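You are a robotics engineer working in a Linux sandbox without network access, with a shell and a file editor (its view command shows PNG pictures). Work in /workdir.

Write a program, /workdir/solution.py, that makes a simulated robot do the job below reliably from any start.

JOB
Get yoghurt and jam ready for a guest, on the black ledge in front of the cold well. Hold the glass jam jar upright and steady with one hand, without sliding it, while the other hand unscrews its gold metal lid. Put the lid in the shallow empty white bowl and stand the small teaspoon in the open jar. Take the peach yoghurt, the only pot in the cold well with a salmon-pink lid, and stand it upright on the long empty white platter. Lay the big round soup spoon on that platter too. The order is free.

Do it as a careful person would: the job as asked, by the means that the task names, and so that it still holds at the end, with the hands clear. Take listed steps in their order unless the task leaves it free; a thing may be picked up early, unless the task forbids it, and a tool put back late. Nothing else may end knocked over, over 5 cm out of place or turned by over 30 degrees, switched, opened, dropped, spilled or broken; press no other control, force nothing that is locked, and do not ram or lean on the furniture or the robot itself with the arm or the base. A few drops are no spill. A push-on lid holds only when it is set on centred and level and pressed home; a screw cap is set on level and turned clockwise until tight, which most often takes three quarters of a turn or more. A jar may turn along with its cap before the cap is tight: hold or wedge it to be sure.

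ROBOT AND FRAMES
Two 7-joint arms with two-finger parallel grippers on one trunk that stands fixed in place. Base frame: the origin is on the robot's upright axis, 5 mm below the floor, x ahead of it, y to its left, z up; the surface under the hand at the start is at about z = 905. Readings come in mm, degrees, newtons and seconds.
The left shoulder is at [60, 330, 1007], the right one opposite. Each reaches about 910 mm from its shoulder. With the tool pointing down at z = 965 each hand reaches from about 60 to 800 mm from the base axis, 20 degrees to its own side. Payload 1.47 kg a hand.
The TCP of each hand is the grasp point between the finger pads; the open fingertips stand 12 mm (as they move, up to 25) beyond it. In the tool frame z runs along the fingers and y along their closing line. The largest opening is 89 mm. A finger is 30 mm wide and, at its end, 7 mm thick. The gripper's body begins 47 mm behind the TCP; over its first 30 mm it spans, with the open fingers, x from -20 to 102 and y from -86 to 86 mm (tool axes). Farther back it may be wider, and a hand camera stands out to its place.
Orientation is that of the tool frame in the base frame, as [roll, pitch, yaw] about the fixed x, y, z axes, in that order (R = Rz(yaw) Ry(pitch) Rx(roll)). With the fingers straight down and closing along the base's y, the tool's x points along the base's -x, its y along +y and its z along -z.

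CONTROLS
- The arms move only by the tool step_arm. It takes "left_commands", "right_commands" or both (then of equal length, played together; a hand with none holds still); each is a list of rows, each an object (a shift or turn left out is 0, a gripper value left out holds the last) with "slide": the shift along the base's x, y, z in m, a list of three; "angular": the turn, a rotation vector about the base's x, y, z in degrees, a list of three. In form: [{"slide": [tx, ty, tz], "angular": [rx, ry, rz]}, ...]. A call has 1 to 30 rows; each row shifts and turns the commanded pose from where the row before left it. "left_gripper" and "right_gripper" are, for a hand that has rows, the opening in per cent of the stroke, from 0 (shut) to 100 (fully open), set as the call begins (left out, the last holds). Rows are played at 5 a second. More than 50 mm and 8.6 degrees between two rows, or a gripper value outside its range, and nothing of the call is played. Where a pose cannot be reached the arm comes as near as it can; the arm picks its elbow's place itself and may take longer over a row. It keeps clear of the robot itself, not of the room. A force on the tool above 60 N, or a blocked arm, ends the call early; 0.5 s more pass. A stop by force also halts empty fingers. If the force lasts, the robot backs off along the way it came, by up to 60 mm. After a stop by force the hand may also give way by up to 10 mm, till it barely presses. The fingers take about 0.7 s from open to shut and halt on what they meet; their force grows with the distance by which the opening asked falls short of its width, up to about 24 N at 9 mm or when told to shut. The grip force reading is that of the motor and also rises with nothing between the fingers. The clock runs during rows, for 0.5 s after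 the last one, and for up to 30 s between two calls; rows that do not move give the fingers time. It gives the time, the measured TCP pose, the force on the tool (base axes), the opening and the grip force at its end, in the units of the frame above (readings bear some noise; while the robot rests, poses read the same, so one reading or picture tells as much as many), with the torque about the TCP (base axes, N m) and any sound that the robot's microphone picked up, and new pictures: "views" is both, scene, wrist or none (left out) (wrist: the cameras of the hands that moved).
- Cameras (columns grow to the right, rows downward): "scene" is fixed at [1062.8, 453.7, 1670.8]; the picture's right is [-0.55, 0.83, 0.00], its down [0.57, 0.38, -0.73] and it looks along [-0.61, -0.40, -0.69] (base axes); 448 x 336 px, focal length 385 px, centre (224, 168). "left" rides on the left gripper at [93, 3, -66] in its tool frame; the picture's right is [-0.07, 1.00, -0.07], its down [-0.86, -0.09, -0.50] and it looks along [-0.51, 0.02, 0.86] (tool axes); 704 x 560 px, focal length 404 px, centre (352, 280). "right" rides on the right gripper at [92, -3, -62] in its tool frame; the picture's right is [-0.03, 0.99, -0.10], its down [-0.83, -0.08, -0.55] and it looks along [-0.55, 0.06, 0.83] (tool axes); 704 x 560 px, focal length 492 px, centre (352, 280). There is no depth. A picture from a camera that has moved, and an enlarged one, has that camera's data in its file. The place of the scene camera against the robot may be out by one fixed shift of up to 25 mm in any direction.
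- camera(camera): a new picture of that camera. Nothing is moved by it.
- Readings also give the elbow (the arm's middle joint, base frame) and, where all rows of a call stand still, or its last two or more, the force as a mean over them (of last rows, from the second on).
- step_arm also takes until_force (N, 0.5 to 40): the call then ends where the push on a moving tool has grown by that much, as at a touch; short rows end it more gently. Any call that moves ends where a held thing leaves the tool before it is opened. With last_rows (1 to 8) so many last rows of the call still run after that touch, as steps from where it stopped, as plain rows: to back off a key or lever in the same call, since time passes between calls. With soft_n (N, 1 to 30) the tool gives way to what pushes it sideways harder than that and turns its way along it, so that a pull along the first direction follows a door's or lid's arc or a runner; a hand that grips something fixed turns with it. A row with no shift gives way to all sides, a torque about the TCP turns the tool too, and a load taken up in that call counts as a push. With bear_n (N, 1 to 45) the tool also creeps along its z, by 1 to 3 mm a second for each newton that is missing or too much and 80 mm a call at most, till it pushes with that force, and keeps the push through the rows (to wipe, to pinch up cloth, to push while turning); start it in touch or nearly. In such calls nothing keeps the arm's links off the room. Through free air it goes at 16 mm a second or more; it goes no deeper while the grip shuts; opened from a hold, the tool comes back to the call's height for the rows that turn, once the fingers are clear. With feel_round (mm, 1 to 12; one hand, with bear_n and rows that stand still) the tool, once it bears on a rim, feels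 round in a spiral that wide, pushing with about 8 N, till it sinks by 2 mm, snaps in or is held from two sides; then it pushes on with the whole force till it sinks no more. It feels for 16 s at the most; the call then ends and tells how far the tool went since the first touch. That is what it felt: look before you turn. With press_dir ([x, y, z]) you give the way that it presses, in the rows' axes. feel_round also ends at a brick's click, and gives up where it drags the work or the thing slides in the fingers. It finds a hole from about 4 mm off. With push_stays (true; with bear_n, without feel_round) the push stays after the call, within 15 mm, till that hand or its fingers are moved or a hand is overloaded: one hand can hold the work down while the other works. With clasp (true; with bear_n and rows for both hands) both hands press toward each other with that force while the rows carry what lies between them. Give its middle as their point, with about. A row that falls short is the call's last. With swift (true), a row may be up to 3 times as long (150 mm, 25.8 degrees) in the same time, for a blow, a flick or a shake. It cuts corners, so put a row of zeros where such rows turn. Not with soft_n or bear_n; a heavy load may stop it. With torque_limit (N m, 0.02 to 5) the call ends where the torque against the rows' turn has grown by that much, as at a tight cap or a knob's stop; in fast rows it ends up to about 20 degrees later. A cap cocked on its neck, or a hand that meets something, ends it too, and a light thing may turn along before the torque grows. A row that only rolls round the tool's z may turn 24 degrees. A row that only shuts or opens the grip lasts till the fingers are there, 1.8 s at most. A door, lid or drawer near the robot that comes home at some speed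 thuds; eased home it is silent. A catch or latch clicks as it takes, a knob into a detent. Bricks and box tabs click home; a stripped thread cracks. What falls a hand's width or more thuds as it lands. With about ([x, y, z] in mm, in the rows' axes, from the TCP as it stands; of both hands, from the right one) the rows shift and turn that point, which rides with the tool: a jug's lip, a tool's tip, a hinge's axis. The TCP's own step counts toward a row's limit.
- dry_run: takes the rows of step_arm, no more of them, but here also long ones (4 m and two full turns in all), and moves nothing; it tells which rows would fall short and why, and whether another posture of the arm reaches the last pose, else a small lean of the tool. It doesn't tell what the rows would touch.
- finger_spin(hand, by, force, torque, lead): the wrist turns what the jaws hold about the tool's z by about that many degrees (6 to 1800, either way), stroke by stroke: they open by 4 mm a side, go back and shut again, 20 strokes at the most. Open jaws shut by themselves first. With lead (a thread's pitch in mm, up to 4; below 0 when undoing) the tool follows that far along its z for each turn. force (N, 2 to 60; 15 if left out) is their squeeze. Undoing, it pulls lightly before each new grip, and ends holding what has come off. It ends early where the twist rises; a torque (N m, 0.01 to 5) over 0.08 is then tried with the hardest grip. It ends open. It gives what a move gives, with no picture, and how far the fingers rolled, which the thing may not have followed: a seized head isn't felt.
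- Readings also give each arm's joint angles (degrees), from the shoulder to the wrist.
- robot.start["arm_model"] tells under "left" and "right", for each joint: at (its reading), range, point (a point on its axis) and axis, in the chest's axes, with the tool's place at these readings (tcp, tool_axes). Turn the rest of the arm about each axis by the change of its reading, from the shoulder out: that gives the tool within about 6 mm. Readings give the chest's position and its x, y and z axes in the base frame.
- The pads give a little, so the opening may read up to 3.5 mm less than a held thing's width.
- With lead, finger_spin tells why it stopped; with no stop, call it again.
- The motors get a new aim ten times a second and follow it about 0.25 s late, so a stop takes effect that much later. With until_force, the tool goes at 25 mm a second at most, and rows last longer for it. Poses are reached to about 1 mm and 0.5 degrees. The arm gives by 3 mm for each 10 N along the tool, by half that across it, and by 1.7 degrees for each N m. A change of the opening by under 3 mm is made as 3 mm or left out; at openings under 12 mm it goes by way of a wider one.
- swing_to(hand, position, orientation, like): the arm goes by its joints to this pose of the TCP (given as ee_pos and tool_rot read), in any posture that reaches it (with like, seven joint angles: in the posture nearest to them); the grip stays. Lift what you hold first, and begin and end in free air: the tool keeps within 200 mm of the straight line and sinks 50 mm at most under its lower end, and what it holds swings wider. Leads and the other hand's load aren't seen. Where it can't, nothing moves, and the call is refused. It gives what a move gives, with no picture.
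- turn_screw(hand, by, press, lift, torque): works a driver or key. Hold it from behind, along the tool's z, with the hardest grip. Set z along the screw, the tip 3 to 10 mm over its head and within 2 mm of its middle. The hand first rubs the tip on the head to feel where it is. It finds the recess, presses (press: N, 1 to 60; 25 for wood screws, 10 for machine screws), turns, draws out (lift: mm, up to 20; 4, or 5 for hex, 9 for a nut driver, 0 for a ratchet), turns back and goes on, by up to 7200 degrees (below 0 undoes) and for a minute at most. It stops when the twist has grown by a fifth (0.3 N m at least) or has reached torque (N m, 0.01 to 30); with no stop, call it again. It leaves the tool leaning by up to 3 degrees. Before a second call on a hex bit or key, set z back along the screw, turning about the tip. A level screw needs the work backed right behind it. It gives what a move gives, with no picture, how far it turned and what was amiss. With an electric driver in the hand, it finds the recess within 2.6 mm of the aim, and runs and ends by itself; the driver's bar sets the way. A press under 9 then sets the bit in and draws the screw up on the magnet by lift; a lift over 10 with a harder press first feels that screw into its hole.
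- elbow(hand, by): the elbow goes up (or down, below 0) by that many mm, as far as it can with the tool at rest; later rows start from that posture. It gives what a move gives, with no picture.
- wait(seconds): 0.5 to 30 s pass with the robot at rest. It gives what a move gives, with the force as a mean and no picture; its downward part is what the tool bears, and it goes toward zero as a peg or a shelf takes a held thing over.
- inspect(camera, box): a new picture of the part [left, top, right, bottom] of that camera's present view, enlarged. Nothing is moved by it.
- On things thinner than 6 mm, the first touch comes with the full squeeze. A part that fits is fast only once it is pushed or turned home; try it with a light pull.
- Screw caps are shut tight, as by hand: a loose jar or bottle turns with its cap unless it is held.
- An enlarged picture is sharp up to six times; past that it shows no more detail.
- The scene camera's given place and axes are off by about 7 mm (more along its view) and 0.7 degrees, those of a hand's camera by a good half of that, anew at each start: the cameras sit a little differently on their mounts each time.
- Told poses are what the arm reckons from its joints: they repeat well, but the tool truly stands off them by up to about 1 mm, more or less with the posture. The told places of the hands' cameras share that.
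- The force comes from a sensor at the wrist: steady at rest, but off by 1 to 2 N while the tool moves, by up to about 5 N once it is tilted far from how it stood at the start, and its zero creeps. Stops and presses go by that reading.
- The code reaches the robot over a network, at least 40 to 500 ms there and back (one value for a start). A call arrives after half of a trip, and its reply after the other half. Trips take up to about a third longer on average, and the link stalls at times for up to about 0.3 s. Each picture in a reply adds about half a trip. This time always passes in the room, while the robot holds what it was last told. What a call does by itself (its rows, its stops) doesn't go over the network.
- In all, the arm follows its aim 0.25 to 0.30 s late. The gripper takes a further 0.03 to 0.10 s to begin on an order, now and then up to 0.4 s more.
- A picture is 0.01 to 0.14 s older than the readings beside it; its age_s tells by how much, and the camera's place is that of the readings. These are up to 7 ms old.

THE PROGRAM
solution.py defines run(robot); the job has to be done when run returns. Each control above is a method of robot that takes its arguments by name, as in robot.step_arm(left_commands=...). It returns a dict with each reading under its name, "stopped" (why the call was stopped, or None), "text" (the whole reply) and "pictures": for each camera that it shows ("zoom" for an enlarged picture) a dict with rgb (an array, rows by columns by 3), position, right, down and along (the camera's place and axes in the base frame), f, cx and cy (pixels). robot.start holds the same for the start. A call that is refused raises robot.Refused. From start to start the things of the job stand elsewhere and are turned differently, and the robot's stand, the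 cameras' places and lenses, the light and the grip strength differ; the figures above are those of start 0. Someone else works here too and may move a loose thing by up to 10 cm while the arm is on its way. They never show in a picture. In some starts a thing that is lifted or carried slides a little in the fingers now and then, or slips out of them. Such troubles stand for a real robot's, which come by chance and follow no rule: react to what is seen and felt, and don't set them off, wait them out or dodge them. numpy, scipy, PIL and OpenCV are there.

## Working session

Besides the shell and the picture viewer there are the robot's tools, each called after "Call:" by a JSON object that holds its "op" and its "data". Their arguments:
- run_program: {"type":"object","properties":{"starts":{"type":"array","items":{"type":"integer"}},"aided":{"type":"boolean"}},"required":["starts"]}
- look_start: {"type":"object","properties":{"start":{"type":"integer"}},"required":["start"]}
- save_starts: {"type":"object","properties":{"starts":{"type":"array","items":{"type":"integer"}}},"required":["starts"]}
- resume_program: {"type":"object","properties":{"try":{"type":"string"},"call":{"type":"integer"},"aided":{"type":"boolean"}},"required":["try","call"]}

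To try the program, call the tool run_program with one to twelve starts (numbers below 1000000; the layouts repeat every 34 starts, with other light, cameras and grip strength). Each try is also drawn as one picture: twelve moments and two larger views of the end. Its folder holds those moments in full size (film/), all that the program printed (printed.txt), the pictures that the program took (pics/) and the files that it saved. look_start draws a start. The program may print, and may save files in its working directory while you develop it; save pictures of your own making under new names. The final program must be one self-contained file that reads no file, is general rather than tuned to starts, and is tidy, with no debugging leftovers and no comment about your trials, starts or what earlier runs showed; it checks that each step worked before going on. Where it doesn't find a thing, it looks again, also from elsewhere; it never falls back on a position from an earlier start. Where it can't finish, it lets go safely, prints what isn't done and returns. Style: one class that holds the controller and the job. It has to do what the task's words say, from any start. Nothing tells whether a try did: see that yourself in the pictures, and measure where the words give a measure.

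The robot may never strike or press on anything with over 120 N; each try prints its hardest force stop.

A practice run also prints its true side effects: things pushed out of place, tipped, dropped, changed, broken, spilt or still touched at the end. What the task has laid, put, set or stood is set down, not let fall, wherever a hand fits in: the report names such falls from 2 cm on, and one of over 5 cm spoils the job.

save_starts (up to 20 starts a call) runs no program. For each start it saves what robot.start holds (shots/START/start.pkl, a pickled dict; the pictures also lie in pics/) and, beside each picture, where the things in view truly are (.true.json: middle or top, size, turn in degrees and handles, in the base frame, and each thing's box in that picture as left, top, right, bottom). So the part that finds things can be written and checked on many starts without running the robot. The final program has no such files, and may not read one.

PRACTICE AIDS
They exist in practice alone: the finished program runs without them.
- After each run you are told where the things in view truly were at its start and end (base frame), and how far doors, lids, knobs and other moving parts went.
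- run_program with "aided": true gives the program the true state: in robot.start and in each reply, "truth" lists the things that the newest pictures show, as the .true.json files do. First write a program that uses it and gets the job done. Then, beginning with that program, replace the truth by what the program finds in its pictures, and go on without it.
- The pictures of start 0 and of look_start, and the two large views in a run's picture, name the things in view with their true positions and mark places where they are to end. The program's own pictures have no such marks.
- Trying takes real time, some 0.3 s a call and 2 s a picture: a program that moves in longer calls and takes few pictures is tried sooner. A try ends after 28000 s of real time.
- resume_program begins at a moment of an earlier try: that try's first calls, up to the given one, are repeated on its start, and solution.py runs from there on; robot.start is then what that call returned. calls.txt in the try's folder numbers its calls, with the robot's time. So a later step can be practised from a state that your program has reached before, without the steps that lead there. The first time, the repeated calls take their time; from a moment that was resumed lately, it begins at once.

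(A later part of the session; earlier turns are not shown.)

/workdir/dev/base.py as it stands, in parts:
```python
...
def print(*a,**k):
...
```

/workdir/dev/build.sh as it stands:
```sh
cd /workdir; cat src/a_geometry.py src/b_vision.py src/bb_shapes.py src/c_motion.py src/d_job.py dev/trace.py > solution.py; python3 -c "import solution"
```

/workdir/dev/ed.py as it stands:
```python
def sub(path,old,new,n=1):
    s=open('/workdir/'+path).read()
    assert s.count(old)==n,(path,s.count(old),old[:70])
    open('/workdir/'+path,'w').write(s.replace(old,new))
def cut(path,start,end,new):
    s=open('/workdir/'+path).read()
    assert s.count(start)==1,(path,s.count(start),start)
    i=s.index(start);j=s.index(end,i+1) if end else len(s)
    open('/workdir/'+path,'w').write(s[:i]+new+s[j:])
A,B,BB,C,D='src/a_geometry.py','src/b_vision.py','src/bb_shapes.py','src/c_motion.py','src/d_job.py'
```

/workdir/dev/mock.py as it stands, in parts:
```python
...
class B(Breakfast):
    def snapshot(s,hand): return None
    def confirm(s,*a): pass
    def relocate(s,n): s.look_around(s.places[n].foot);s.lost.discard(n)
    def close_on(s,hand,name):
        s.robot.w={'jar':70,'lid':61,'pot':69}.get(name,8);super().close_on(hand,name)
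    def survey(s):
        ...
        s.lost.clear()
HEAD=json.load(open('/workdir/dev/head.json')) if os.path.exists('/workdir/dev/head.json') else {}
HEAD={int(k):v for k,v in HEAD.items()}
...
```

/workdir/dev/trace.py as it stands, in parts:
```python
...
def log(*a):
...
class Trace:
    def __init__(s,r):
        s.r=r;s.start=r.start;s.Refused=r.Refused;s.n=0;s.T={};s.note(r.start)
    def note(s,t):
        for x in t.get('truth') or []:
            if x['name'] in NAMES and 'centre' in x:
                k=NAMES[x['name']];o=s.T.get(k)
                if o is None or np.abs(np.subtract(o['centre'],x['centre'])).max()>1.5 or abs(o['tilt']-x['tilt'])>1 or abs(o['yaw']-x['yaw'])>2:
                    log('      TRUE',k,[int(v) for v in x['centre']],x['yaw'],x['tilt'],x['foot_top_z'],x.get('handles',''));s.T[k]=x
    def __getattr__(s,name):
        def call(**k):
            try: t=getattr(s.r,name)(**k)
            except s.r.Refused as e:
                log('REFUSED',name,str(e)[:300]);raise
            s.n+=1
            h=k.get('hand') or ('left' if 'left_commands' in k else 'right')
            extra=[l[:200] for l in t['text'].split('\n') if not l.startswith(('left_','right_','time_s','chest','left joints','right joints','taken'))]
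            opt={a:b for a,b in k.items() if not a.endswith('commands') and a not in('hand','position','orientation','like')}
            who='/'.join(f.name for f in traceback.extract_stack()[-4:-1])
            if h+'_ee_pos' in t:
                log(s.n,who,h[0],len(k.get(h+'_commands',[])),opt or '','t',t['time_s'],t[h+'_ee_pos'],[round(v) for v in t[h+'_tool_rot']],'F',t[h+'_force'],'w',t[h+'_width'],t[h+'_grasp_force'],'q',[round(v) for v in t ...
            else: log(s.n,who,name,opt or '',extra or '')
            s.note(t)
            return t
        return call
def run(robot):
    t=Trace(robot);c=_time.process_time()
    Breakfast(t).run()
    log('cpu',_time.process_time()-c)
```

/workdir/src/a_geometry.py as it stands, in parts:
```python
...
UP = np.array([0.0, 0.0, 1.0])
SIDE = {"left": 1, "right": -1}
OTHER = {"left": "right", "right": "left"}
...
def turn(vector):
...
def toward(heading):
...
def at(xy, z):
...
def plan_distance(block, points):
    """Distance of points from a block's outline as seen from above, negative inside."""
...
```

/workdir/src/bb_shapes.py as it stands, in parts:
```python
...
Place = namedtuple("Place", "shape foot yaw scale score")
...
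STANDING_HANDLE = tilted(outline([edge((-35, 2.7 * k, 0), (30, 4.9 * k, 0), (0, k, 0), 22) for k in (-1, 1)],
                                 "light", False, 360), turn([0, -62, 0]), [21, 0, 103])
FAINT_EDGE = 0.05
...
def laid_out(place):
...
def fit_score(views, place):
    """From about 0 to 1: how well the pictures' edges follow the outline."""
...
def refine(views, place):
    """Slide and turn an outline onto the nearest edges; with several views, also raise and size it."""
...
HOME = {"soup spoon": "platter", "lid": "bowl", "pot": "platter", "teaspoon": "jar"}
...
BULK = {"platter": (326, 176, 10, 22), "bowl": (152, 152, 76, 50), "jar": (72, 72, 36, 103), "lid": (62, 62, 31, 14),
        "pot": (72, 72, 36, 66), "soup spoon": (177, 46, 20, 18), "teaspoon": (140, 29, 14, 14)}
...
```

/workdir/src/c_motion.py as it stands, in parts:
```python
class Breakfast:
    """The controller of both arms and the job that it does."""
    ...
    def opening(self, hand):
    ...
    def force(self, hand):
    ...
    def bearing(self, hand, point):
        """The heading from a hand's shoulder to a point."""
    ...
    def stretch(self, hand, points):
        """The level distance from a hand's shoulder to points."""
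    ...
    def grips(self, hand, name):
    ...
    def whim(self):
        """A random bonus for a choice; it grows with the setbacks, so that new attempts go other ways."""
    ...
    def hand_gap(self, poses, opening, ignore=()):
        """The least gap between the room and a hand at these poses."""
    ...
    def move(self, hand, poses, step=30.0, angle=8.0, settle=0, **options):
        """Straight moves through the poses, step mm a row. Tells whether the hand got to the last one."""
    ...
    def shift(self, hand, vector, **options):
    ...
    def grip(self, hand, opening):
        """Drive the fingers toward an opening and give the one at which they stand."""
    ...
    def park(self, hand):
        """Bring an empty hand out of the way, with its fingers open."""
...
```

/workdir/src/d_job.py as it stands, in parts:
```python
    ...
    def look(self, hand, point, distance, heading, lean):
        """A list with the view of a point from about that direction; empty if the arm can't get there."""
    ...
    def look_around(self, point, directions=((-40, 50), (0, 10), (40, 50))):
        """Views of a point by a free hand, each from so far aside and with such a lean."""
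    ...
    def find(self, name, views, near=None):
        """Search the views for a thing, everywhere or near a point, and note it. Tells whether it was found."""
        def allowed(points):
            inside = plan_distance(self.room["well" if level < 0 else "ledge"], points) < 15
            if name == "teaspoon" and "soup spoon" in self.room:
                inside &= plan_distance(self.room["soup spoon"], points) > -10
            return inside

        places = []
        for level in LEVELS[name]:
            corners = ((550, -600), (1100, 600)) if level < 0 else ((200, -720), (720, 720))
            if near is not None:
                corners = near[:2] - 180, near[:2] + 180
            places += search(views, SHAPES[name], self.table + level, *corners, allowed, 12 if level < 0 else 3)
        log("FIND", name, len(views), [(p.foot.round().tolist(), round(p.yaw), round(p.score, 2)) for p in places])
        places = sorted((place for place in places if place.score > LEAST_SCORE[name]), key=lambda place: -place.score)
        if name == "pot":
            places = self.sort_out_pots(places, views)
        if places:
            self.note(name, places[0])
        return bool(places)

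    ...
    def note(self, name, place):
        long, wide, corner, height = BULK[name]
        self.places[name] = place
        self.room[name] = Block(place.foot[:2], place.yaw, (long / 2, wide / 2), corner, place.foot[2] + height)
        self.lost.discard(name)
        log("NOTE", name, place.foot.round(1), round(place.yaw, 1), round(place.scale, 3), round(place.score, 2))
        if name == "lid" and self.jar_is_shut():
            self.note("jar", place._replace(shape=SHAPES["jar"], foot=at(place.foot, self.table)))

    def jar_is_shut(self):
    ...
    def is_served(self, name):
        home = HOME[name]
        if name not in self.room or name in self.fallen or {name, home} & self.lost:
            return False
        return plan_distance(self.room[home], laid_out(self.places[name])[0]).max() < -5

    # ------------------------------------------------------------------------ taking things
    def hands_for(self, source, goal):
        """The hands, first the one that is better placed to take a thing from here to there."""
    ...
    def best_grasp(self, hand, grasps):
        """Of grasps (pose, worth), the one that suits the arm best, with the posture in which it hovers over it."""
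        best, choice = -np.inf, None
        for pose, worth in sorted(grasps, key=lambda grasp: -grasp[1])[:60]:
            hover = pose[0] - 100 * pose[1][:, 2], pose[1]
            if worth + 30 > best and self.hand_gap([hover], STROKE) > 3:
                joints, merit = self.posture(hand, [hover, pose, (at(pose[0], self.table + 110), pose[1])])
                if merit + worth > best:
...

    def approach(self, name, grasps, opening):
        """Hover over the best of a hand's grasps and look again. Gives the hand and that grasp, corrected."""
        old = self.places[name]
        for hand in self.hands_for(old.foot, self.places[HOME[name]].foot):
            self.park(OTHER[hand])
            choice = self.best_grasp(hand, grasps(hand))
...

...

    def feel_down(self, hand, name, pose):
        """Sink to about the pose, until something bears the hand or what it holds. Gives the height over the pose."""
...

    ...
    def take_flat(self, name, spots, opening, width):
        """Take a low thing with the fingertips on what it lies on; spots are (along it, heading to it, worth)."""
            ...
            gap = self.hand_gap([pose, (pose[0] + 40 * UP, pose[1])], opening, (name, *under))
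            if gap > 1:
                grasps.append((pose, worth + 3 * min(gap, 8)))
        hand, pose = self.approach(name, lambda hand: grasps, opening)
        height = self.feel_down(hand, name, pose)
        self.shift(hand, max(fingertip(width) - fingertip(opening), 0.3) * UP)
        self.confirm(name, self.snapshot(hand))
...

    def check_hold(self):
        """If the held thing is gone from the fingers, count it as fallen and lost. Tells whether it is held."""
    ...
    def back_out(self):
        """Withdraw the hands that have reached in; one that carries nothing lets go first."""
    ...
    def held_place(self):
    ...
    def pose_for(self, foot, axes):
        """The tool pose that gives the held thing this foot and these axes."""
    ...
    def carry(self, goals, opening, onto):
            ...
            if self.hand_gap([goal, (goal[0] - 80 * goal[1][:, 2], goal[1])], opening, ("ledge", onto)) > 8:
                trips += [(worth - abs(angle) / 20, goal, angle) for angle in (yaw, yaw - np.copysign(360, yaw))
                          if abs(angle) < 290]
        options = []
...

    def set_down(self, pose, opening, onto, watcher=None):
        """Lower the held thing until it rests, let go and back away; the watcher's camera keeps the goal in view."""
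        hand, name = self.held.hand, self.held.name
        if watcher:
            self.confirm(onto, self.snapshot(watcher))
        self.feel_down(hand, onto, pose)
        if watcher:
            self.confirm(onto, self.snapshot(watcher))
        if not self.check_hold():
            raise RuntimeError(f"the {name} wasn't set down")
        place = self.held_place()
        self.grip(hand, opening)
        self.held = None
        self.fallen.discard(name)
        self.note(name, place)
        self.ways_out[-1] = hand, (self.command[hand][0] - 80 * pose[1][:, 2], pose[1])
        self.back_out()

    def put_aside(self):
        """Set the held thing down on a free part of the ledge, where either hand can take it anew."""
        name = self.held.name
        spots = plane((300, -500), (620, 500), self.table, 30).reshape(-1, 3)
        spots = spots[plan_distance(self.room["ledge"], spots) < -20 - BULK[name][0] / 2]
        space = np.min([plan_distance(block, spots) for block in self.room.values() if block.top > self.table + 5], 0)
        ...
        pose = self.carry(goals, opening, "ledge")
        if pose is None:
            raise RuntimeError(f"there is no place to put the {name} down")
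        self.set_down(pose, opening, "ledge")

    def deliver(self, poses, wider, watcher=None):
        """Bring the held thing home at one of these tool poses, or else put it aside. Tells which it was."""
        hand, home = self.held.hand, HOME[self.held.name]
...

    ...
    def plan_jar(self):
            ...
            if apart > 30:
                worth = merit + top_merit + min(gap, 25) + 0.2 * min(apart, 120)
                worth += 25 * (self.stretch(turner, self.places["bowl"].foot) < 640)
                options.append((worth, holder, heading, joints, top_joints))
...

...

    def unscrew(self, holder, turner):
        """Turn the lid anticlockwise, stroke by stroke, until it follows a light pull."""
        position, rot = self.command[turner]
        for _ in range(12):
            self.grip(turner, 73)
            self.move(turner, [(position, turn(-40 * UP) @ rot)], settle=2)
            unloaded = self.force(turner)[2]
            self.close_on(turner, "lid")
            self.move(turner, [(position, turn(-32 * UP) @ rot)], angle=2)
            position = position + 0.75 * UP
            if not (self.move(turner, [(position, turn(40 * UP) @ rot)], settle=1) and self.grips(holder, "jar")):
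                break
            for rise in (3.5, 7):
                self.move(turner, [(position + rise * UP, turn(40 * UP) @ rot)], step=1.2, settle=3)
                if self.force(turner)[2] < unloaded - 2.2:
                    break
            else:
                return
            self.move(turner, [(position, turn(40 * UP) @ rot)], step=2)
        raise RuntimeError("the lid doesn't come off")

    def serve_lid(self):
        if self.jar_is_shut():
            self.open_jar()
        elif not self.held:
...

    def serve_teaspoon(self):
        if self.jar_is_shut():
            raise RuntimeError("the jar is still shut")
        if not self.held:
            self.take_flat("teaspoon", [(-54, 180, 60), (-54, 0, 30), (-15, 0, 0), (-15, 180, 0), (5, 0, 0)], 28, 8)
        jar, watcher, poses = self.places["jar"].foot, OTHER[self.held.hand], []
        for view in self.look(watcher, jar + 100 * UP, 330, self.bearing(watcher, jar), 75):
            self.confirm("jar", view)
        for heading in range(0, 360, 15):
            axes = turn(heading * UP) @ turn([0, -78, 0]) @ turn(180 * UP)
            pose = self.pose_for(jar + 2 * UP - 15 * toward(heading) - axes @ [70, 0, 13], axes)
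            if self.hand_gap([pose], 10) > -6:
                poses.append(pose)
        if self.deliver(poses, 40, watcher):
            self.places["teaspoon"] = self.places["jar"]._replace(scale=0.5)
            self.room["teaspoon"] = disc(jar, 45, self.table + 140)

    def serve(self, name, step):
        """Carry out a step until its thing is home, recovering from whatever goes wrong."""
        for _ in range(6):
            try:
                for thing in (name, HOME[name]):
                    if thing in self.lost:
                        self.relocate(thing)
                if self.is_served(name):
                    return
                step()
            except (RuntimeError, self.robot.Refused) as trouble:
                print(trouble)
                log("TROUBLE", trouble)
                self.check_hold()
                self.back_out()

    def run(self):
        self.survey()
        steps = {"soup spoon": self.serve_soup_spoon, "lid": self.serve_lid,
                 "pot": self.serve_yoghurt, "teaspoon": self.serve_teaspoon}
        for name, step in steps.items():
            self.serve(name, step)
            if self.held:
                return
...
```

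View /tmp/m.png

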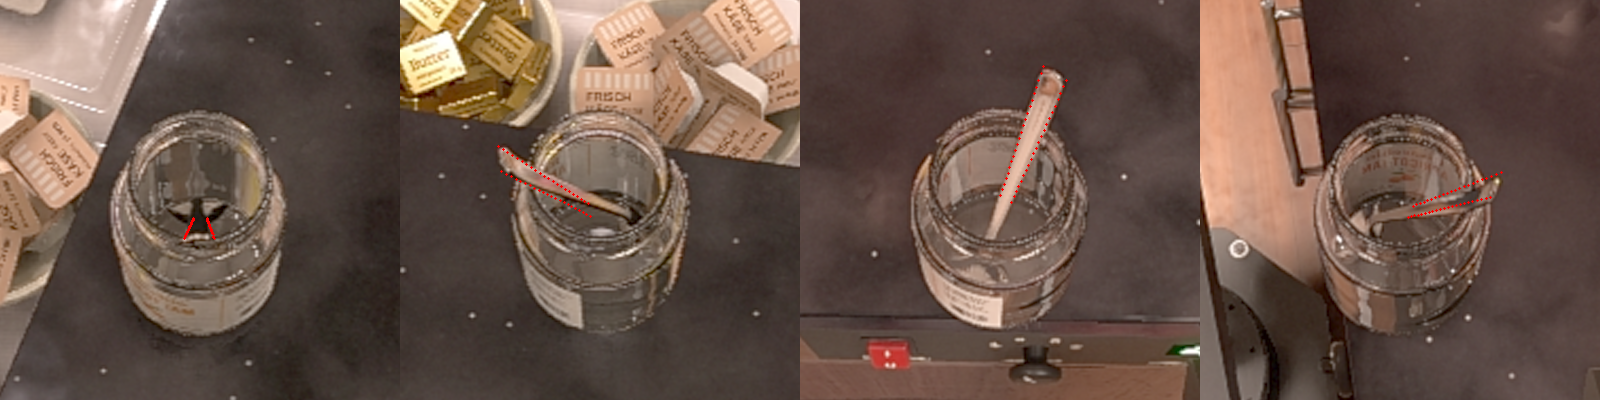

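```bash
cd /workdir && python3 - <<'EOF'
import sys; sys.path.insert(0,'/workdir/dev')
from ed import *
sub(BB,'turn([0, -62, 0]), [21, 0, 103])','turn([0, -65, 0]), [22, 0, 103])')
sub(D,'''        log("FIND", name''','''        if name == "teaspoon" and "jar" in self.room and not self.jar_is_shut():
            leans = [Place(STANDING_HANDLE, self.places["jar"].foot, yaw, 1.0, 0.0) for yaw in range(0, 360, 4)]
            places.append(refine(views, max(leans, key=lambda place: fit_score(views, place))))
        log("FIND", name''')
sub(D,'''        long, wide, corner, height = BULK[name]
''','''        long, wide, corner, height = (84, 84, 42, 138) if place.shape is STANDING_HANDLE else BULK[name]
''')
sub(D,'''        return plan_distance(self.room[home], laid_out(self.places[name])[0]).max() < -5
''','''        if home == "jar":
            return self.places[name].shape is STANDING_HANDLE
        return plan_distance(self.room[home], laid_out(self.places[name])[0]).max() < -5
''')
sub(D,'''        for pose, worth in sorted(grasps, key=lambda grasp: -grasp[1])[:60]:
''','''        grasps = [(pose, worth + self.whim()) for pose, worth in grasps]
        for pose, worth in sorted(grasps, key=lambda grasp: -grasp[1])[:60]:
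''')
sub(D,'''        for hand in self.hands_for(old.foot, self.places[HOME[name]].foot):
''','''        hands = self.hands_for(old.foot, self.places[HOME[name]].foot)
        for hand in sorted(hands, key=lambda hand: hand == self.handed_on.get(name)):
''')
cut(D,'    def feel_down(self','    def close_on','''    def feel_down(self, hand, name, pose, lowest, highest):
        """Sink until something bears the hand or its load; that is due between two heights over the pose."""
        position, rot = pose
        self.ways_out.append((hand, self.command[hand]))
        self.move(hand, [(at(position, self.command[hand][0][2]), rot)])
        for height, step in ((22, 5), (5, 2.5), (lowest, 1)):
            stop = position + height * UP
            if self.command[hand][0][2] > stop[2] and not self.move(hand, [(stop, rot)], step=step, until_force=3):
                break
        log("FELT", name, round(self.pose(hand)[0][2] - position[2], 1))
        if self.pose(hand)[0][2] > position[2] + highest:
            self.lost.add(name)
            raise RuntimeError(f"the {hand} hand met something on its way to the {name}")

''')
sub(D,'''            if gap > 1:
                grasps.append((pose, worth + 3 * min(gap, 8)))
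        hand, pose = self.approach(name, lambda hand: grasps, opening)
        height = self.feel_down(hand, name, pose)
''','''            if gap > 1 and plan_distance(self.room["ledge"], pose[0]) < -8:
                grasps.append((pose, worth + 3 * min(gap, 8)))
        hand, pose = self.approach(name, lambda hand: grasps, opening)
        self.feel_down(hand, name, pose, -12, 10)
''')
sub(D,'''                trips += [(worth - abs(angle) / 20, goal, angle) for angle in (yaw, yaw - np.copysign(360, yaw))
                          if abs(angle) < 290]''','''                trips += [(worth - abs(angle) / 20 + self.whim(), goal, angle)
                          for angle in (yaw, yaw - np.copysign(360, yaw)) if abs(angle) < 290]''')
cut(D,'    def set_down(self','    def put_aside','''    def set_down(self, pose, opening, onto, watcher=None):
        """Lower the held thing until it rests, let go, back away and look at it. The watcher keeps the goal in view."""
        hand, name = self.held.hand, self.held.name
        if watcher:
            self.confirm(onto, self.snapshot(watcher))
        self.feel_down(hand, onto, pose, 1 if onto == "jar" else -12, 25)
        if watcher:
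            self.confirm(onto, self.snapshot(watcher))
        if not self.check_hold():
            raise RuntimeError(f"the {name} wasn't set down")
        place = self.held_place()
        if onto == "jar":
            place = Place(STANDING_HANDLE, self.places["jar"].foot, place.yaw + 180, 1.0, 0.0)
        self.grip(hand, opening)
        self.held = None
        self.fallen.discard(name)
        self.hard_to_see.discard(name)
        self.note(name, place)
        self.ways_out[-1] = hand, (self.command[hand][0] - 80 * pose[1][:, 2], pose[1])
        self.back_out()
        self.confirm(name, self.snapshot(hand))

''')
sub(D,'''        if pose is None:
            self.put_aside()
        else:
            self.set_down(pose, opening, home, watcher or hand)
        return pose is not None
''','''        if pose is None:
            self.handed_on[self.held.name] = hand if self.stretch(hand, self.places[home].foot) > 600 else None
            self.put_aside()
        else:
            self.set_down(pose, opening, home, watcher or hand)
''')
sub(D,'or else put it aside. Tells which it was."""','or else put it aside."""')
sub(D,'''                worth = merit + top_merit + min(gap, 25) + 0.2 * min(apart, 120)
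''','''                worth = merit + top_merit + min(gap, 25) + 0.2 * min(apart, 120) + self.whim()
''')
cut(D,'    def unscrew(self','    def serve_lid','''    def unscrew(self, holder, turner):
        """Turn the lid anticlockwise, stroke by stroke and yielding sideways, until it follows a light pull."""
        position, rot = self.command[turner]
        for _ in range(12):
            self.grip(turner, 73)
            self.move(turner, [(position, turn(-40 * UP) @ rot)], settle=2)
            unloaded = self.force(turner)
            self.close_on(turner, "lid")
            for angle, pace, rise in ((-32, 2, 0.1), (40, 8, 0.65)):
                position = position + at(np.clip(0.4 * (self.force(turner) - unloaded), -1, 1), rise)
                if not self.move(turner, [(position, turn(angle * UP) @ rot)], angle=pace, settle=2):
                    raise RuntimeError("the lid doesn't turn")
            if not self.grips(holder, "jar"):
                raise RuntimeError("the jar isn't held any more")
            for pull in (3.5, 5.5, 9):
                self.move(turner, [(position + pull * UP, turn(40 * UP) @ rot)], step=1.2, settle=3)
                if self.force(turner)[2] < unloaded[2] - 1.5:
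                    break
            else:
                return
            self.move(turner, [(position, turn(40 * UP) @ rot)], step=2)
        raise RuntimeError("the lid doesn't come off")

''')
cut(D,'    def serve_teaspoon(self',None,'''    def serve_teaspoon(self):
        if not self.held:
            spots = [(along, heading, worth + heading / 6) for along, worth in ((-42, 60), (-54, 35), (-15, 0), (5, 0))
                     for heading in (0, 180)]
            self.take_flat("teaspoon", spots, 28, 8)
        watcher, poses = OTHER[self.held.hand], []
        jar = self.places["jar"].foot
        for view in self.look(watcher, jar + 100 * UP, 330, self.bearing(watcher, jar), 75):
            self.confirm("jar", view)
        for heading in range(0, 360, 15):
            axes = turn(heading * UP) @ turn([0, -80, 0]) @ turn(180 * UP)
            pose = self.pose_for(self.places["jar"].foot + 3 * UP - 10 * toward(heading) - axes @ [70, 0, 13], axes)
            if self.hand_gap([pose], 10) > -6:
                poses.append(pose)
        self.deliver(poses, 40, watcher)

    def serve(self, name, step):
        """Carry out a step until its thing is home, recovering from whatever goes wrong."""
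        self.setbacks = 0
        for _ in range(7):
            try:
                for thing in (HOME[name], name):
                    if thing in self.lost:
                        self.relocate(thing)
                if self.is_served(name):
                    return
                step()
            except (RuntimeError, self.robot.Refused) as trouble:
                print(trouble)
                log("TROUBLE", trouble)
                self.setbacks += 1
                self.check_hold()
                self.back_out()
        if self.held:
            self.put_aside()

    def look_over(self):
        """Find the served things anew where they belong."""
        for home in ("jar", "bowl", "platter"):
            served = [name for name in HOME if HOME[name] == home and self.is_served(name)]
            if served:
                views = self.look_around(laid_out(self.places[home])[0].mean(0))
                self.find(home, views, self.places[home].foot)
                self.lost |= {name for name in served if not self.find(name, views, self.places[name].foot)}

    def withdraw(self):
        """Leave both hands empty and out of the way; what is still held is first lowered until it rests."""
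        self.back_out()
        if self.check_hold():
            hand, self.held = self.held.hand, None
            self.shift(hand, (self.table - 130 - self.pose(hand)[0][2]) * UP, step=5, until_force=3)
            self.grip(hand, self.opening(hand) + 20)
            self.shift(hand, -100 * self.pose(hand)[1][:, 2], step=10)
        for hand in sorted(SIDE, key=lambda hand: -self.pose(hand)[0][2]):
            self.park(hand)

    def run(self):
        steps = {"soup spoon": self.serve_soup_spoon, "lid": self.serve_lid,
                 "pot": self.serve_yoghurt, "teaspoon": self.serve_teaspoon}
        try:
            try:
                self.survey()
                for _ in range(2):
                    for name, step in steps.items():
                        if name != "teaspoon" or not self.jar_is_shut():
                            self.serve(name, step)
                    self.look_over()
                    if all(self.is_served(name) for name in steps):
                        break
            finally:
                self.withdraw()
        except (RuntimeError, self.robot.Refused) as trouble:
            print(trouble)
        for name in steps:
            if not self.is_served(name):
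                print(f"not done: the {name} hasn't been brought to the {HOME[name]}")
''')
sub('dev/trace.py','''                    log('      TRUE',k''','''                    s.slide(k,x,t)
                    log('      TRUE',k''')
sub('dev/trace.py','''    def __getattr__''','''    def slide(s,k,x,t):
        h=s.b and s.b.held
        if h and h.name.startswith(k) and h.hand+'_ee_pos' in t:
            R=Rotation.from_euler('xyz',t[h.hand+'_tool_rot'],degrees=True).as_matrix();p=np.array(t[h.hand+'_ee_pos'])
            ax=R@h.axes
            log('      INHAND',k,(R.T@(np.array(x['centre'])-p)-h.foot-h.axes[:,2]*BULK[h.name][3]/2).round(1),'tilt',x['tilt'],round(np.degrees(np.arccos(min(ax[2,2],1)))),'w',t[h.hand+'_width'])
    def __getattr__''')
sub('dev/trace.py','s.r=r;s.start','s.b=None;s.r=r;s.start')
sub('dev/trace.py','Breakfast(t).run()','t.b=Breakfast(t);t.b.run()')
sub('dev/mock.py','    def close_on(s','    def look_over(s): [s.look_around(s.places[n].foot) for n in ("jar","bowl","platter")]\n    def close_on(s')
EOF
sh dev/build.sh && timeout 570 python3 dev/mock.py "range(34)"
```

```text
0 18s sou:l h1 l0 >25/3^70 J22:l15/110 >24/4^148 pot:r h40 l10 >-9/14^97 pot:l h-45 l0 >25/3^105 tea:r h112 l0 >22/3^47 tea:l h90 l0 >23/3^47 tea:r h90 l0 >23/3^47 tea:l h90 l0 >23/3^47 tea:r h90 l0 >23/3^47 tea:l h90 l0 >23/3^47 tea:r h90 l0 >23/3^47 tea:l h90 l0 >23/3^47 tea:r h90 l0 >23/3^47 tea:l h90 l0 >23/3^47 tea:r h90 l0 >23/3^47 tea:l h90 l0 >23/3^47 tea:r h90 l0 >23/3^47 tea:l h90 l0 >23/3^47 [PRINT not done: the teaspoon hasn't been brought to the jar]
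1 14s sou:l h-88 l0 >12/6^69 J14:l30/121 >25/3^148 pot:r h50 l20 >25/3^104 tea:r h34 l0 >3/3^47 tea:r h45 l0 >4/3^47 tea:r h45 l0 >4/3^47 tea:r h45 l0 >4/3^47 tea:r h45 l0 >4/3^47 tea:r h45 l0 >4/3^47 tea:r h45 l0 >4/3^47 tea:r h45 l0 >4/3^47 tea:r h45 l0 >4/3^47 tea:r h45 l0 >4/3^47 tea:r h45 l0 >4/3^47 tea:r h45 l0 >4/3^47 tea:r h45 l0 >4/3^47 tea:r h45 l0 >4/3^47 [PRINT not done: the teaspoon hasn't been brought to the jar]
2 13s sou:l h-80 l0 >25/3^70 J22:l15/122 >25/3^148 pot:r h45 l20 >25/3^185 tea:r h-92 l0 >-6/14^82 tea:r h-90 l0 >1/4^47 tea:r h-90 l0 >1/4^47 tea:r h-90 l0 >1/4^47 tea:r h-90 l0 >1/4^47 tea:r h-90 l0 >1/4^47 tea:r h-90 l0 >1/4^47 tea:r h-90 l0 >1/4^47 tea:r h-90 l0 >1/4^47 tea:r h-90 l0 >1/4^47 tea:r h-90 l0 >1/4^47 tea:r h-90 l0 >1/4^47 tea:r h-90 l0 >1/4^47 tea:r h-90 l0 >1/4^47 [PRINT not done: the teaspoon hasn't been brought to the jar]
3 19s sou:l h85 l0 >25/3^69 J14:l15/119 >24/3^148 pot:r h40 l10 >-11/17^82 pot:l h-55 l0 >25/3^175 tea:l h61 l0 >14/3^81 tea:r h90 l0 >16/3^47 tea:l h90 l0 >16/3^47 tea:r h90 l0 >16/3^47 tea:l h90 l0 >16/3^47 tea:r h90 l0 >16/3^47 tea:l h90 l0 >16/3^47 tea:r h90 l0 >16/3^47 tea:l h90 l0 >16/3^47 tea:r h90 l0 >16/3^47 tea:l h90 l0 >16/3^47 tea:r h90 l0 >16/3^47 tea:l h90 l0 >16/3^47 tea:r h90 l0 >16/3^47 [PRINT not done: the teaspoon hasn't been brought to the jar]
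4 10s sou:l h-97 l0 >25/3^69 J9:l0/125 >24/3^148 pot:r h45 l10 >25/3^185 tea:r h151 l0 >-21/6^80 tea:r h135 l0 >-16/4^47 tea:r h135 l0 >-16/4^47 tea:r h135 l0 >-16/4^47 tea:r h135 l0 >-16/4^47 tea:r h135 l0 >-16/4^47 tea:r h135 l0 >-16/4^47 tea:r h135 l0 >-16/4^47 tea:r h135 l0 >-16/4^47 tea:r h135 l0 >-16/4^47 tea:r h135 l0 >-16/4^47 tea:r h135 l0 >-16/4^47 tea:r h135 l0 >-16/4^47 tea:r h135 l0 >-16/4^47 [PRINT not done: the teaspoon hasn't been brought to the jar]
5 36s sou:l h-104 l0 >25/3^68 J10:l-45/119 >25/3^148 pot:r h40 l0 >25/3^103 tea:r h162 l0 [PRINT there is no place to put the teaspoon down] [PRINT there is no place to put the teaspoon down] [PRINT there is no place to put the teaspoon down] [PRINT there is no place to put the teaspoon down] [PRINT there is no place to put the teaspoon down] [PRINT there is no place to put the teaspoon down] [PRINT there is no place to put the teaspoon down] [PRINT there is no place to put the teaspoon down] [PRINT not done: the teaspoon hasn't been brought to the jar]
6 11s sou:l h-84 l0 >25/3^68 J19:l-15/120 >24/3^148 pot:r h45 l20 >23/6^103 tea:r h-16 l0 >-10/3^120 tea:r h180 l0 >-9/3^47 tea:r h-180 l0 >-9/3^47 tea:r h-180 l0 >-9/3^47 tea:r h-180 l0 >-9/3^47 tea:r h-180 l0 >-9/3^47 tea:r h-180 l0 >-9/3^47 tea:r h-180 l0 >-9/3^47 tea:r h-180 l0 >-9/3^47 tea:r h-180 l0 >-9/3^47 tea:r h-180 l0 >-9/3^47 tea:r h-180 l0 >-9/3^47 tea:r h-180 l0 >-9/3^47 tea:r h-180 l0 >-9/3^47 [PRINT not done: the teaspoon hasn't been brought to the jar]
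7 14s sou:l h90 l0 >24/3^69 J2:r15/92 >24/3^148 pot:r h45 l20 >-9/4^82 pot:l h-55 l0 >25/3^104 tea:l h110 l0 >11/5^96 tea:r h90 l0 >14/3^47 tea:l h90 l0 >14/3^47 tea:r h90 l0 >14/3^47 tea:l h90 l0 >14/3^47 tea:r h90 l0 >14/3^47 tea:l h90 l0 >14/3^47 tea:r h90 l0 >14/3^47 tea:l h90 l0 >14/3^47 tea:r h90 l0 >14/3^47 tea:l h90 l0 >14/3^47 tea:r h90 l0 >14/3^47 tea:l h90 l0 >14/3^47 tea:r h90 l0 >14/3^47 [PRINT not done: the teaspoon hasn't been brought to the jar]
8 32s sou:r h88 l0 >25/3^69 J1:l-45/104 >25/3^148 pot:r h40 l0 >23/6^104 tea:r h-95 l0 [PRINT there is no place to put the teaspoon down] [PRINT there is no place to put the teaspoon down] [PRINT there is no place to put the teaspoon down] [PRINT there is no place to put the teaspoon down] [PRINT there is no place to put the teaspoon down] [PRINT there is no place to put the teaspoon down] [PRINT there is no place to put the teaspoon down] [PRINT there is no place to put the teaspoon down] [PRINT not done: the teaspoon hasn't been brought to the jar]
9 18s sou:l h-94 l0 >25/3^69 J19:l-15/118 >24/3^148 pot:r h40 l10 >25/3^104 tea:r h105 l0 >-11/3^84 tea:l h90 l0 >-11/3^47 tea:l h90 l0 >-11/3^47 tea:l h90 l0 >-11/3^47 tea:l h90 l0 >-11/3^47 tea:l h90 l0 >-11/3^47 tea:l h90 l0 >-11/3^47 tea:l h90 l0 >-11/3^47 tea:l h90 l0 >-11/3^47 tea:l h90 l0 >-11/3^47 tea:l h90 l0 >-11/3^47 tea:l h90 l0 >-11/3^47 tea:l h90 l0 >-11/3^47 tea:l h90 l0 >-11/3^47 [PRINT not done: the teaspoon hasn't been brought to the jar]
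10 44s sou:l h-102 l0 >25/3^70 J7:l-45/111 >25/3^148 pot:r h40 l0 >25/3^105 tea:r h86 l0 >-27/8^142 tea:r h90 l0 >-15/3^47 tea:r h90 l0 >-15/3^47 tea:r h90 l0 >-15/3^47 tea:r h90 l0 >-15/3^47 tea:r h90 l0 >-15/3^47 tea:r h90 l0 >-15/3^47 tea:r h90 l0 >-15/3^47 tea:r h90 l0 >-15/3^47 tea:r h90 l0 >-15/3^47 tea:r h90 l0 >-15/3^47 tea:r h90 l0 >-15/3^47 tea:r h90 l0 >-15/3^47 tea:r h90 l0 >-15/3^47 [PRINT not done: the teaspoon hasn't been brought to the jar]
11 14s sou:l h-102 l0 >19/3^69 J14:l-30/113 >24/3^148 pot:r h40 l10 >25/3^104 tea:r h-84 l0 >18/3^47 tea:r h-90 l0 >18/4^47 tea:r h-90 l0 >18/4^47 tea:r h-90 l0 >18/4^47 tea:r h-90 l0 >18/3^47 tea:r h-90 l0 >18/3^47 tea:r h-90 l0 >18/3^47 tea:r h-90 l0 >18/4^47 tea:r h-90 l0 >18/3^47 tea:r h-90 l0 >18/4^47 tea:r h-90 l0 >18/3^47 tea:r h-90 l0 >18/3^47 tea:r h-90 l0 >18/4^47 tea:r h-90 l0 >18/4^47 [PRINT not done: the teaspoon hasn't been brought to the jar]
12 13s sou:l h-79 l0 >25/3^70 J16:r0/100 >-13/6^148 lid:r h45 l0 >24/3^93 pot:r h50 l30 >24/6^186 tea:r h-128 l0 >20/7^47 tea:l h-90 l0 >22/3^47 tea:r h-90 l0 >22/4^47 tea:l h-90 l0 >22/3^47 tea:r h-90 l0 >22/4^47 tea:l h-90 l0 >22/3^47 tea:r h-90 l0 >22/4^47 tea:l h-90 l0 >22/3^47 tea:r h-90 l0 >22/4^47 tea:l h-90 l0 >22/3^47 tea:r h-90 l0 >22/4^47 tea:l h-90 l0 >22/3^47 tea:r h-90 l0 >22/4^47 tea:l h-90 l0 >22/3^47 [PRINT not done: the teaspoon hasn't been brought to the jar]
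13 12s sou:l h-99 l0 >25/3^69 J16:l-15/120 >24/3^148 pot:r h40 l0 >25/3^104 tea:r h-97 l0 >-23/40^68 tea:r h-90 l0 >-11/3^47 tea:r h-90 l0 >-11/3^47 tea:r h-90 l0 >-11/3^47 tea:r h-90 l0 >-11/3^47 tea:r h-90 l0 >-11/3^47 tea:r h-90 l0 >-11/3^47 tea:r h-90 l0 >-11/3^47 tea:r h-90 l0 >-11/3^47 tea:r h-90 l0 >-11/3^47 tea:r h-90 l0 >-11/3^47 tea:r h-90 l0 >-11/3^47 tea:r h-90 l0 >-11/3^47 tea:r h-90 l0 >-11/3^47 [PRINT not done: the teaspoon hasn't been brought to the jar]
14 76s sou:l h-90 l0 >21/3^135 J12:r15/99 >-13/8^148 lid:r h60 l0 >25/3^92 pot:r h40 l0 >-9/8^82 pot:l h-45 l0 >25/3^182 tea:r h60 l0 >22/32^47 tea:l h45 l0 >26/8^47 tea:l h45 l0 >26/8^47 tea:l h45 l0 >26/8^47 tea:l h45 l0 [PRINT the right hand can't get out of the way] [PRINT the right hand can't get out of the way] >58/3^47 tea:r h45 l0 >26/8^47 tea:l h45 l0 >26/8^47 tea:l h45 l0 >26/8^47 tea:l h45 l0 >26/8^47 tea:l h45 l0 >26/8^47 tea:l h45 l0 >26/8^47 tea:l h45 l0 [PRINT the right hand can't get out of the way] >44/3^47 [PRINT not done: the teaspoon hasn't been brought to the jar]
15 34s sou:l h-90 l0 >25/3^70 J4:l-30/119 >24/3^148 pot:r h45 l20 >24/5^105 tea:r h70 l0 [PRINT there is no place to put the teaspoon down] [PRINT there is no place to put the teaspoon down] [PRINT there is no place to put the teaspoon down] [PRINT there is no place to put the teaspoon down] [PRINT there is no place to put the teaspoon down] [PRINT there is no place to put the teaspoon down] [PRINT there is no place to put the teaspoon down] [PRINT there is no place to put the teaspoon down] [PRINT not done: the teaspoon hasn't been brought to the jar]
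16 36s sou:r h94 l0 >25/3^69 J3:l-30/112 >25/3^148 pot:r h40 l10 >25/3^104 tea:r h175 l0 [PRINT there is no place to put the teaspoon down] [PRINT there is no place to put the teaspoon down] [PRINT there is no place to put the teaspoon down] [PRINT there is no place to put the teaspoon down] [PRINT there is no place to put the teaspoon down] [PRINT there is no place to put the teaspoon down] [PRINT there is no place to put the teaspoon down] [PRINT there is no place to put the teaspoon down] [PRINT not done: the teaspoon hasn't been brought to the jar]
17 13s sou:l h-101 l0 >25/3^69 J3:l0/124 >24/3^148 pot:r h45 l0 >25/3^185 tea:r h-95 l0 >5/6^47 tea:r h-90 l0 >4/13^47 tea:r h-90 l0 >4/13^47 tea:r h-90 l0 >4/13^47 tea:r h-90 l0 >4/13^47 tea:r h-90 l0 >4/13^47 tea:r h-90 l0 >4/13^47 tea:r h-90 l0 >4/13^47 tea:r h-90 l0 >4/13^47 tea:r h-90 l0 >4/13^47 tea:r h-90 l0 >4/13^47 tea:r h-90 l0 >4/13^47 tea:r h-90 l0 >4/13^47 tea:r h-90 l0 >4/13^47 [PRINT not done: the teaspoon hasn't been brought to the jar]
18 10s sou:l h91 l0 >25/3^70 J12:l-105/120 >24/3^148 pot:r h40 l0 >25/3^105 tea:r h-107 l0 >16/4^93 tea:r h-90 l0 >16/4^47 tea:r h-90 l0 >16/4^47 tea:r h-90 l0 >16/4^47 tea:r h-90 l0 >16/4^47 tea:r h-90 l0 >16/4^47 tea:r h-90 l0 >16/4^47 tea:r h-90 l0 >16/4^47 tea:r h-90 l0 >16/4^47 tea:r h-90 l0 >16/4^47 tea:r h-90 l0 >16/4^47 tea:r h-90 l0 >16/4^47 tea:r h-90 l0 >16/4^47 tea:r h-90 l0 >16/4^47 [PRINT not done: the teaspoon hasn't been brought to the jar]
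19 9s sou:l h-87 l0 >25/3^69 J9:l-15/120 >25/3^148 pot:r h40 l0 >25/3^171 tea:r h-5 l0 >-17/3^47 tea:r h0 l0 >-17/3^47 tea:r h0 l0 >-17/3^47 tea:r h0 l0 >-17/3^47 tea:r h0 l0 >-17/3^47 tea:r h0 l0 >-17/3^47 tea:r h0 l0 >-17/3^47 tea:r h0 l0 >-17/3^47 tea:r h0 l0 >-17/3^47 tea:r h0 l0 >-17/3^47 tea:r h0 l0 >-17/3^47 tea:r h0 l0 >-17/3^47 tea:r h0 l0 >-17/3^47 tea:r h0 l0 >-17/3^47 [PRINT not done: the teaspoon hasn't been brought to the jar]
20 8s sou:l h74 l0 >25/3^70 J1:l-120/98 >25/3^148 pot:r h40 l20 >25/3^185 tea:l h91 l0 >-3/3^47 tea:r h90 l0 >-3/3^47 tea:l h90 l0 >-3/3^47 tea:r h90 l0 >-3/3^47 tea:l h90 l0 >-3/3^47 tea:r h90 l0 >-3/3^47 tea:l h90 l0 >-3/3^47 tea:r h90 l0 >-3/3^47 tea:l h90 l0 >-3/3^47 tea:r h90 l0 >-3/3^47 tea:l h90 l0 >-3/3^47 tea:r h90 l0 >-3/3^47 tea:l h90 l0 >-3/3^47 tea:r h90 l0 >-3/3^47 [PRINT not done: the teaspoon hasn't been brought to the jar]
21 21s sou:l h-6 l0 >22/3^68 J8:l-15/123 >25/3^148 pot:r h50 l30 >8/9^104 tea:r h-19 l0 >21/3^69 tea:r h0 l0 >22/3^47 tea:r h0 l0 >22/3^47 tea:r h0 l0 >22/3^47 tea:r h0 l0 >22/3^47 tea:r h0 l0 >22/3^47 tea:r h0 l0 >22/3^47 tea:r h0 l0 >22/3^47 tea:r h0 l0 >22/3^47 tea:r h0 l0 >22/3^47 tea:r h0 l0 >22/3^47 tea:r h0 l0 >22/3^47 tea:r h0 l0 >22/3^47 tea:r h0 l0 >22/3^47 [PRINT not done: the teaspoon hasn't been brought to the jar]
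22 8s sou:l h-95 l0 >15/6^70 J7:l-15/121 >25/3^148 pot:r h45 l10 >25/3^105 tea:r h0 l0 >16/3^47 tea:r h0 l0 >16/3^47 tea:r h0 l0 >16/3^47 tea:r h0 l0 >16/3^47 tea:r h0 l0 >16/3^47 tea:r h0 l0 >16/3^47 tea:r h0 l0 >16/3^47 tea:r h0 l0 >16/3^47 tea:r h0 l0 >16/3^47 tea:r h0 l0 >16/3^47 tea:r h0 l0 >16/3^47 tea:r h0 l0 >16/3^47 tea:r h0 l0 >16/3^47 tea:r h0 l0 >16/3^47 [PRINT not done: the teaspoon hasn't been brought to the jar]
23 24s sou:l h81 l0 >22/3^69 J13:r45/96 >-14/3^148 lid:r h30 l0 >25/3^93 pot:r h45 l20 >-23/39^82 pot:l h-50 l0 >25/3^104 tea:l h-62 l0 >25/4^47 tea:r h-45 l0 >26/4^47 tea:l h-45 l0 >26/4^47 tea:r h-45 l0 >26/4^47 tea:l h-45 l0 >26/4^47 tea:r h-45 l0 >26/4^47 tea:l h-45 l0 >26/4^47 tea:r h-45 l0 >26/4^47 tea:l h-45 l0 >26/4^47 tea:r h-45 l0 >26/4^47 tea:l h-45 l0 >26/4^47 tea:r h-45 l0 >26/4^47 tea:l h-45 l0 >26/4^47 tea:r h-45 l0 >26/4^47 [PRINT not done: the teaspoon hasn't been brought to the jar]
24 9s sou:l h47 l0 >24/3^70 J10:l-105/114 >25/3^148 pot:r h45 l20 >25/3^105 tea:r h83 l0 >6/3^149 tea:l h90 l0 >6/4^47 tea:l h90 l0 >6/4^47 tea:l h90 l0 >6/4^47 tea:l h90 l0 >6/4^47 tea:l h90 l0 >6/4^47 tea:l h90 l0 >6/4^47 tea:l h90 l0 >6/4^47 tea:l h90 l0 >6/4^47 tea:l h90 l0 >6/4^47 tea:l h90 l0 >6/4^47 tea:l h90 l0 >6/4^47 tea:l h90 l0 >6/4^47 tea:l h90 l0 >6/4^47 [PRINT not done: the teaspoon hasn't been brought to the jar]
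25 32s sou:l h-90 l0 >25/3^69 J1:l-60/106 >24/3^148 pot:r h45 l20 >21/11^104 tea:r h-86 l0 [PRINT there is no place to put the teaspoon down] [PRINT there is no place to put the teaspoon down] [PRINT there is no place to put the teaspoon down] [PRINT there is no place to put the teaspoon down] [PRINT there is no place to put the teaspoon down] [PRINT there is no place to put the teaspoon down] [PRINT there is no place to put the teaspoon down] [PRINT there is no place to put the teaspoon down] [PRINT not done: the teaspoon hasn't been brought to the jar]
26 11s sou:l h-83 l0 >18/4^69 J17:l0/123 >25/3^148 pot:r h45 l20 >25/3^104 tea:r h102 l0 >-3/3^47 tea:l h90 l0 >-2/3^47 tea:l h90 l0 >-2/3^47 tea:l h90 l0 >-2/3^47 tea:l h90 l0 >-2/3^47 tea:l h90 l0 >-2/3^47 tea:l h90 l0 >-2/3^47 tea:l h90 l0 >-2/3^47 tea:l h90 l0 >-2/3^47 tea:l h90 l0 >-2/3^47 tea:l h90 l0 >-2/3^47 tea:l h90 l0 >-2/3^47 tea:l h90 l0 >-2/3^47 tea:l h90 l0 >-2/3^47 [PRINT not done: the teaspoon hasn't been brought to the jar]
27 17s sou:l h85 l0 >13/6^70 J8:r0/98 >20/7^148 pot:r h45 l10 >-9/3^94 pot:l h-35 l0 >25/3^105 tea:l h136 l0 >21/3^47 tea:l h135 l0 >21/3^47 tea:l h135 l0 >18/7^47 tea:l h135 l0 >21/3^47 tea:l h135 l0 >21/3^47 tea:l h135 l0 >21/3^47 tea:l h135 l0 >21/3^47 tea:l h135 l0 >8/25^47 tea:l h135 l0 >21/3^47 tea:l h135 l0 >21/4^47 tea:l h135 l0 >21/3^47 tea:l h135 l0 >20/4^47 tea:l h135 l0 >16/8^47 tea:l h135 l0 >21/4^47 [PRINT not done: the teaspoon hasn't been brought to the jar]
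28 10s sou:l h-82 l0 >25/3^69 J10:l0/120 >25/3^148 pot:r h50 l30 >25/3^105 tea:r h138 l0 >-3/4^47 tea:r h135 l0 >-2/4^47 tea:r h135 l0 >-2/4^47 tea:r h135 l0 >-2/4^47 tea:r h135 l0 >-2/4^47 tea:r h135 l0 >-2/4^47 tea:r h135 l0 >-2/4^47 tea:r h135 l0 >-2/4^47 tea:r h135 l0 >-2/4^47 tea:r h135 l0 >-2/4^47 tea:r h135 l0 >-2/4^47 tea:r h135 l0 >-2/4^47 tea:r h135 l0 >-2/4^47 tea:r h135 l0 >-2/4^47 [PRINT not done: the teaspoon hasn't been brought to the jar]
29 22s sou:l h87 l0 >25/3^69 J19:l15/118 >25/3^148 pot:r h40 l10 >-9/4^96 pot:l h-35 l0 >25/3^104 tea:r h-16 l0 >24/3^47 tea:r h0 l0 >25/3^47 tea:r h0 l0 >25/3^47 tea:r h0 l0 >25/3^47 tea:r h0 l0 >25/3^47 tea:r h0 l0 >25/3^47 tea:r h0 l0 >25/3^47 tea:r h0 l0 >25/3^47 tea:r h0 l0 >25/3^47 tea:r h0 l0 >25/3^47 tea:r h0 l0 >25/3^47 tea:r h0 l0 >25/3^47 tea:r h0 l0 >25/3^47 tea:r h0 l0 >25/3^47 [PRINT not done: the teaspoon hasn't been brought to the jar]
30 17s sou:l h-102 l0 >25/3^69 J14:l15/107 >22/6^148 pot:r h40 l0 >-9/8^96 pot:l h-50 l0 >25/3^104 tea:r h-23 l0 >25/4^47 tea:l h-45 l0 >26/3^47 tea:r h-45 l0 >26/3^47 tea:l h-45 l0 >26/3^47 tea:r h-45 l0 >26/3^47 tea:l h-45 l0 >26/3^47 tea:r h-45 l0 >26/3^47 tea:l h-45 l0 >26/3^47 tea:r h-45 l0 >26/3^47 tea:l h-45 l0 >26/3^47 tea:r h-45 l0 >26/3^47 tea:l h-45 l0 >26/3^47 tea:r h-45 l0 >26/3^47 tea:l h-45 l0 >26/3^47 [PRINT not done: the teaspoon hasn't been brought to the jar]
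31 18s sou:l h-102 l0 >19/3^68 J13:l15/118 >25/3^148 pot:r h40 l0 >-15/18^115 pot:l h-35 l0 >25/3^103 tea:r h-27 l0 >13/3^47 tea:r h-45 l0 >14/3^47 tea:r h-45 l0 >14/3^47 tea:r h-45 l0 >14/3^47 tea:r h-45 l0 >14/3^47 tea:r h-45 l0 >14/3^47 tea:r h-45 l0 >14/3^47 tea:r h-45 l0 >14/3^47 tea:r h-45 l0 >14/3^47 tea:r h-45 l0 >14/3^47 tea:r h-45 l0 >14/3^47 tea:r h-45 l0 >14/3^47 tea:r h-45 l0 >14/3^47 tea:r h-45 l0 >14/3^47 [PRINT not done: the teaspoon hasn't been brought to the jar]
32 12s sou:l h-85 l0 >18/3^69 J16:l0/122 >25/3^148 pot:r h50 l10 >25/3^104 tea:r h113 l0 >3/4^47 tea:r h90 l0 >5/4^47 tea:r h90 l0 >5/4^47 tea:r h90 l0 >5/4^47 tea:r h90 l0 >5/4^47 tea:r h90 l0 >5/3^47 tea:r h90 l0 >5/3^47 tea:r h90 l0 >5/3^47 tea:r h90 l0 >5/4^47 tea:r h90 l0 >5/4^47 tea:r h90 l0 >5/4^47 tea:r h90 l0 >5/4^47 tea:r h90 l0 >5/3^47 tea:r h90 l0 >5/3^47 [PRINT not done: the teaspoon hasn't been brought to the jar]
33 68s sou:l h104 l0 >22/3^69 J16:r0/125 >24/3^148 pot:r h45 l20 >-40/42^82 pot:r h15 l0 >-28/3^82 pot:r h10 l0 >-28/3^82 pot:r h10 l0 >-28/3^82 pot:r h10 l0 >-28/3^82 pot:r h5 l0 >-28/3^82 pot:r h10 l0 >-28/3^82 tea:l h-139 l0 >-16/3^64 tea:l h-135 l0 >-16/3^47 tea:l h-135 l0 >-16/3^47 tea:l h-135 l0 >-16/3^47 tea:l h-135 l0 >-16/3^47 tea:l h-135 l0 >-16/3^47 tea:l h-135 l0 >-16/3^47 pot:r h10 l0 >-17/3^132 pot:l h-25 l0 >25/3^104 tea:l h-135 l0 >-16/3^47 tea:l h-135 l0 >-16/3^47 tea:l h-135 l0 >-16/3^47 tea:l h-135 l0 >-16/3^47 tea:l h-135 l0 >-16/3^47 tea:l h-135 l0 >-16/3^47 tea:l h-135 l0 >-16/3^47 [PRINT not done: the teaspoon hasn't been brought to the jar]
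```

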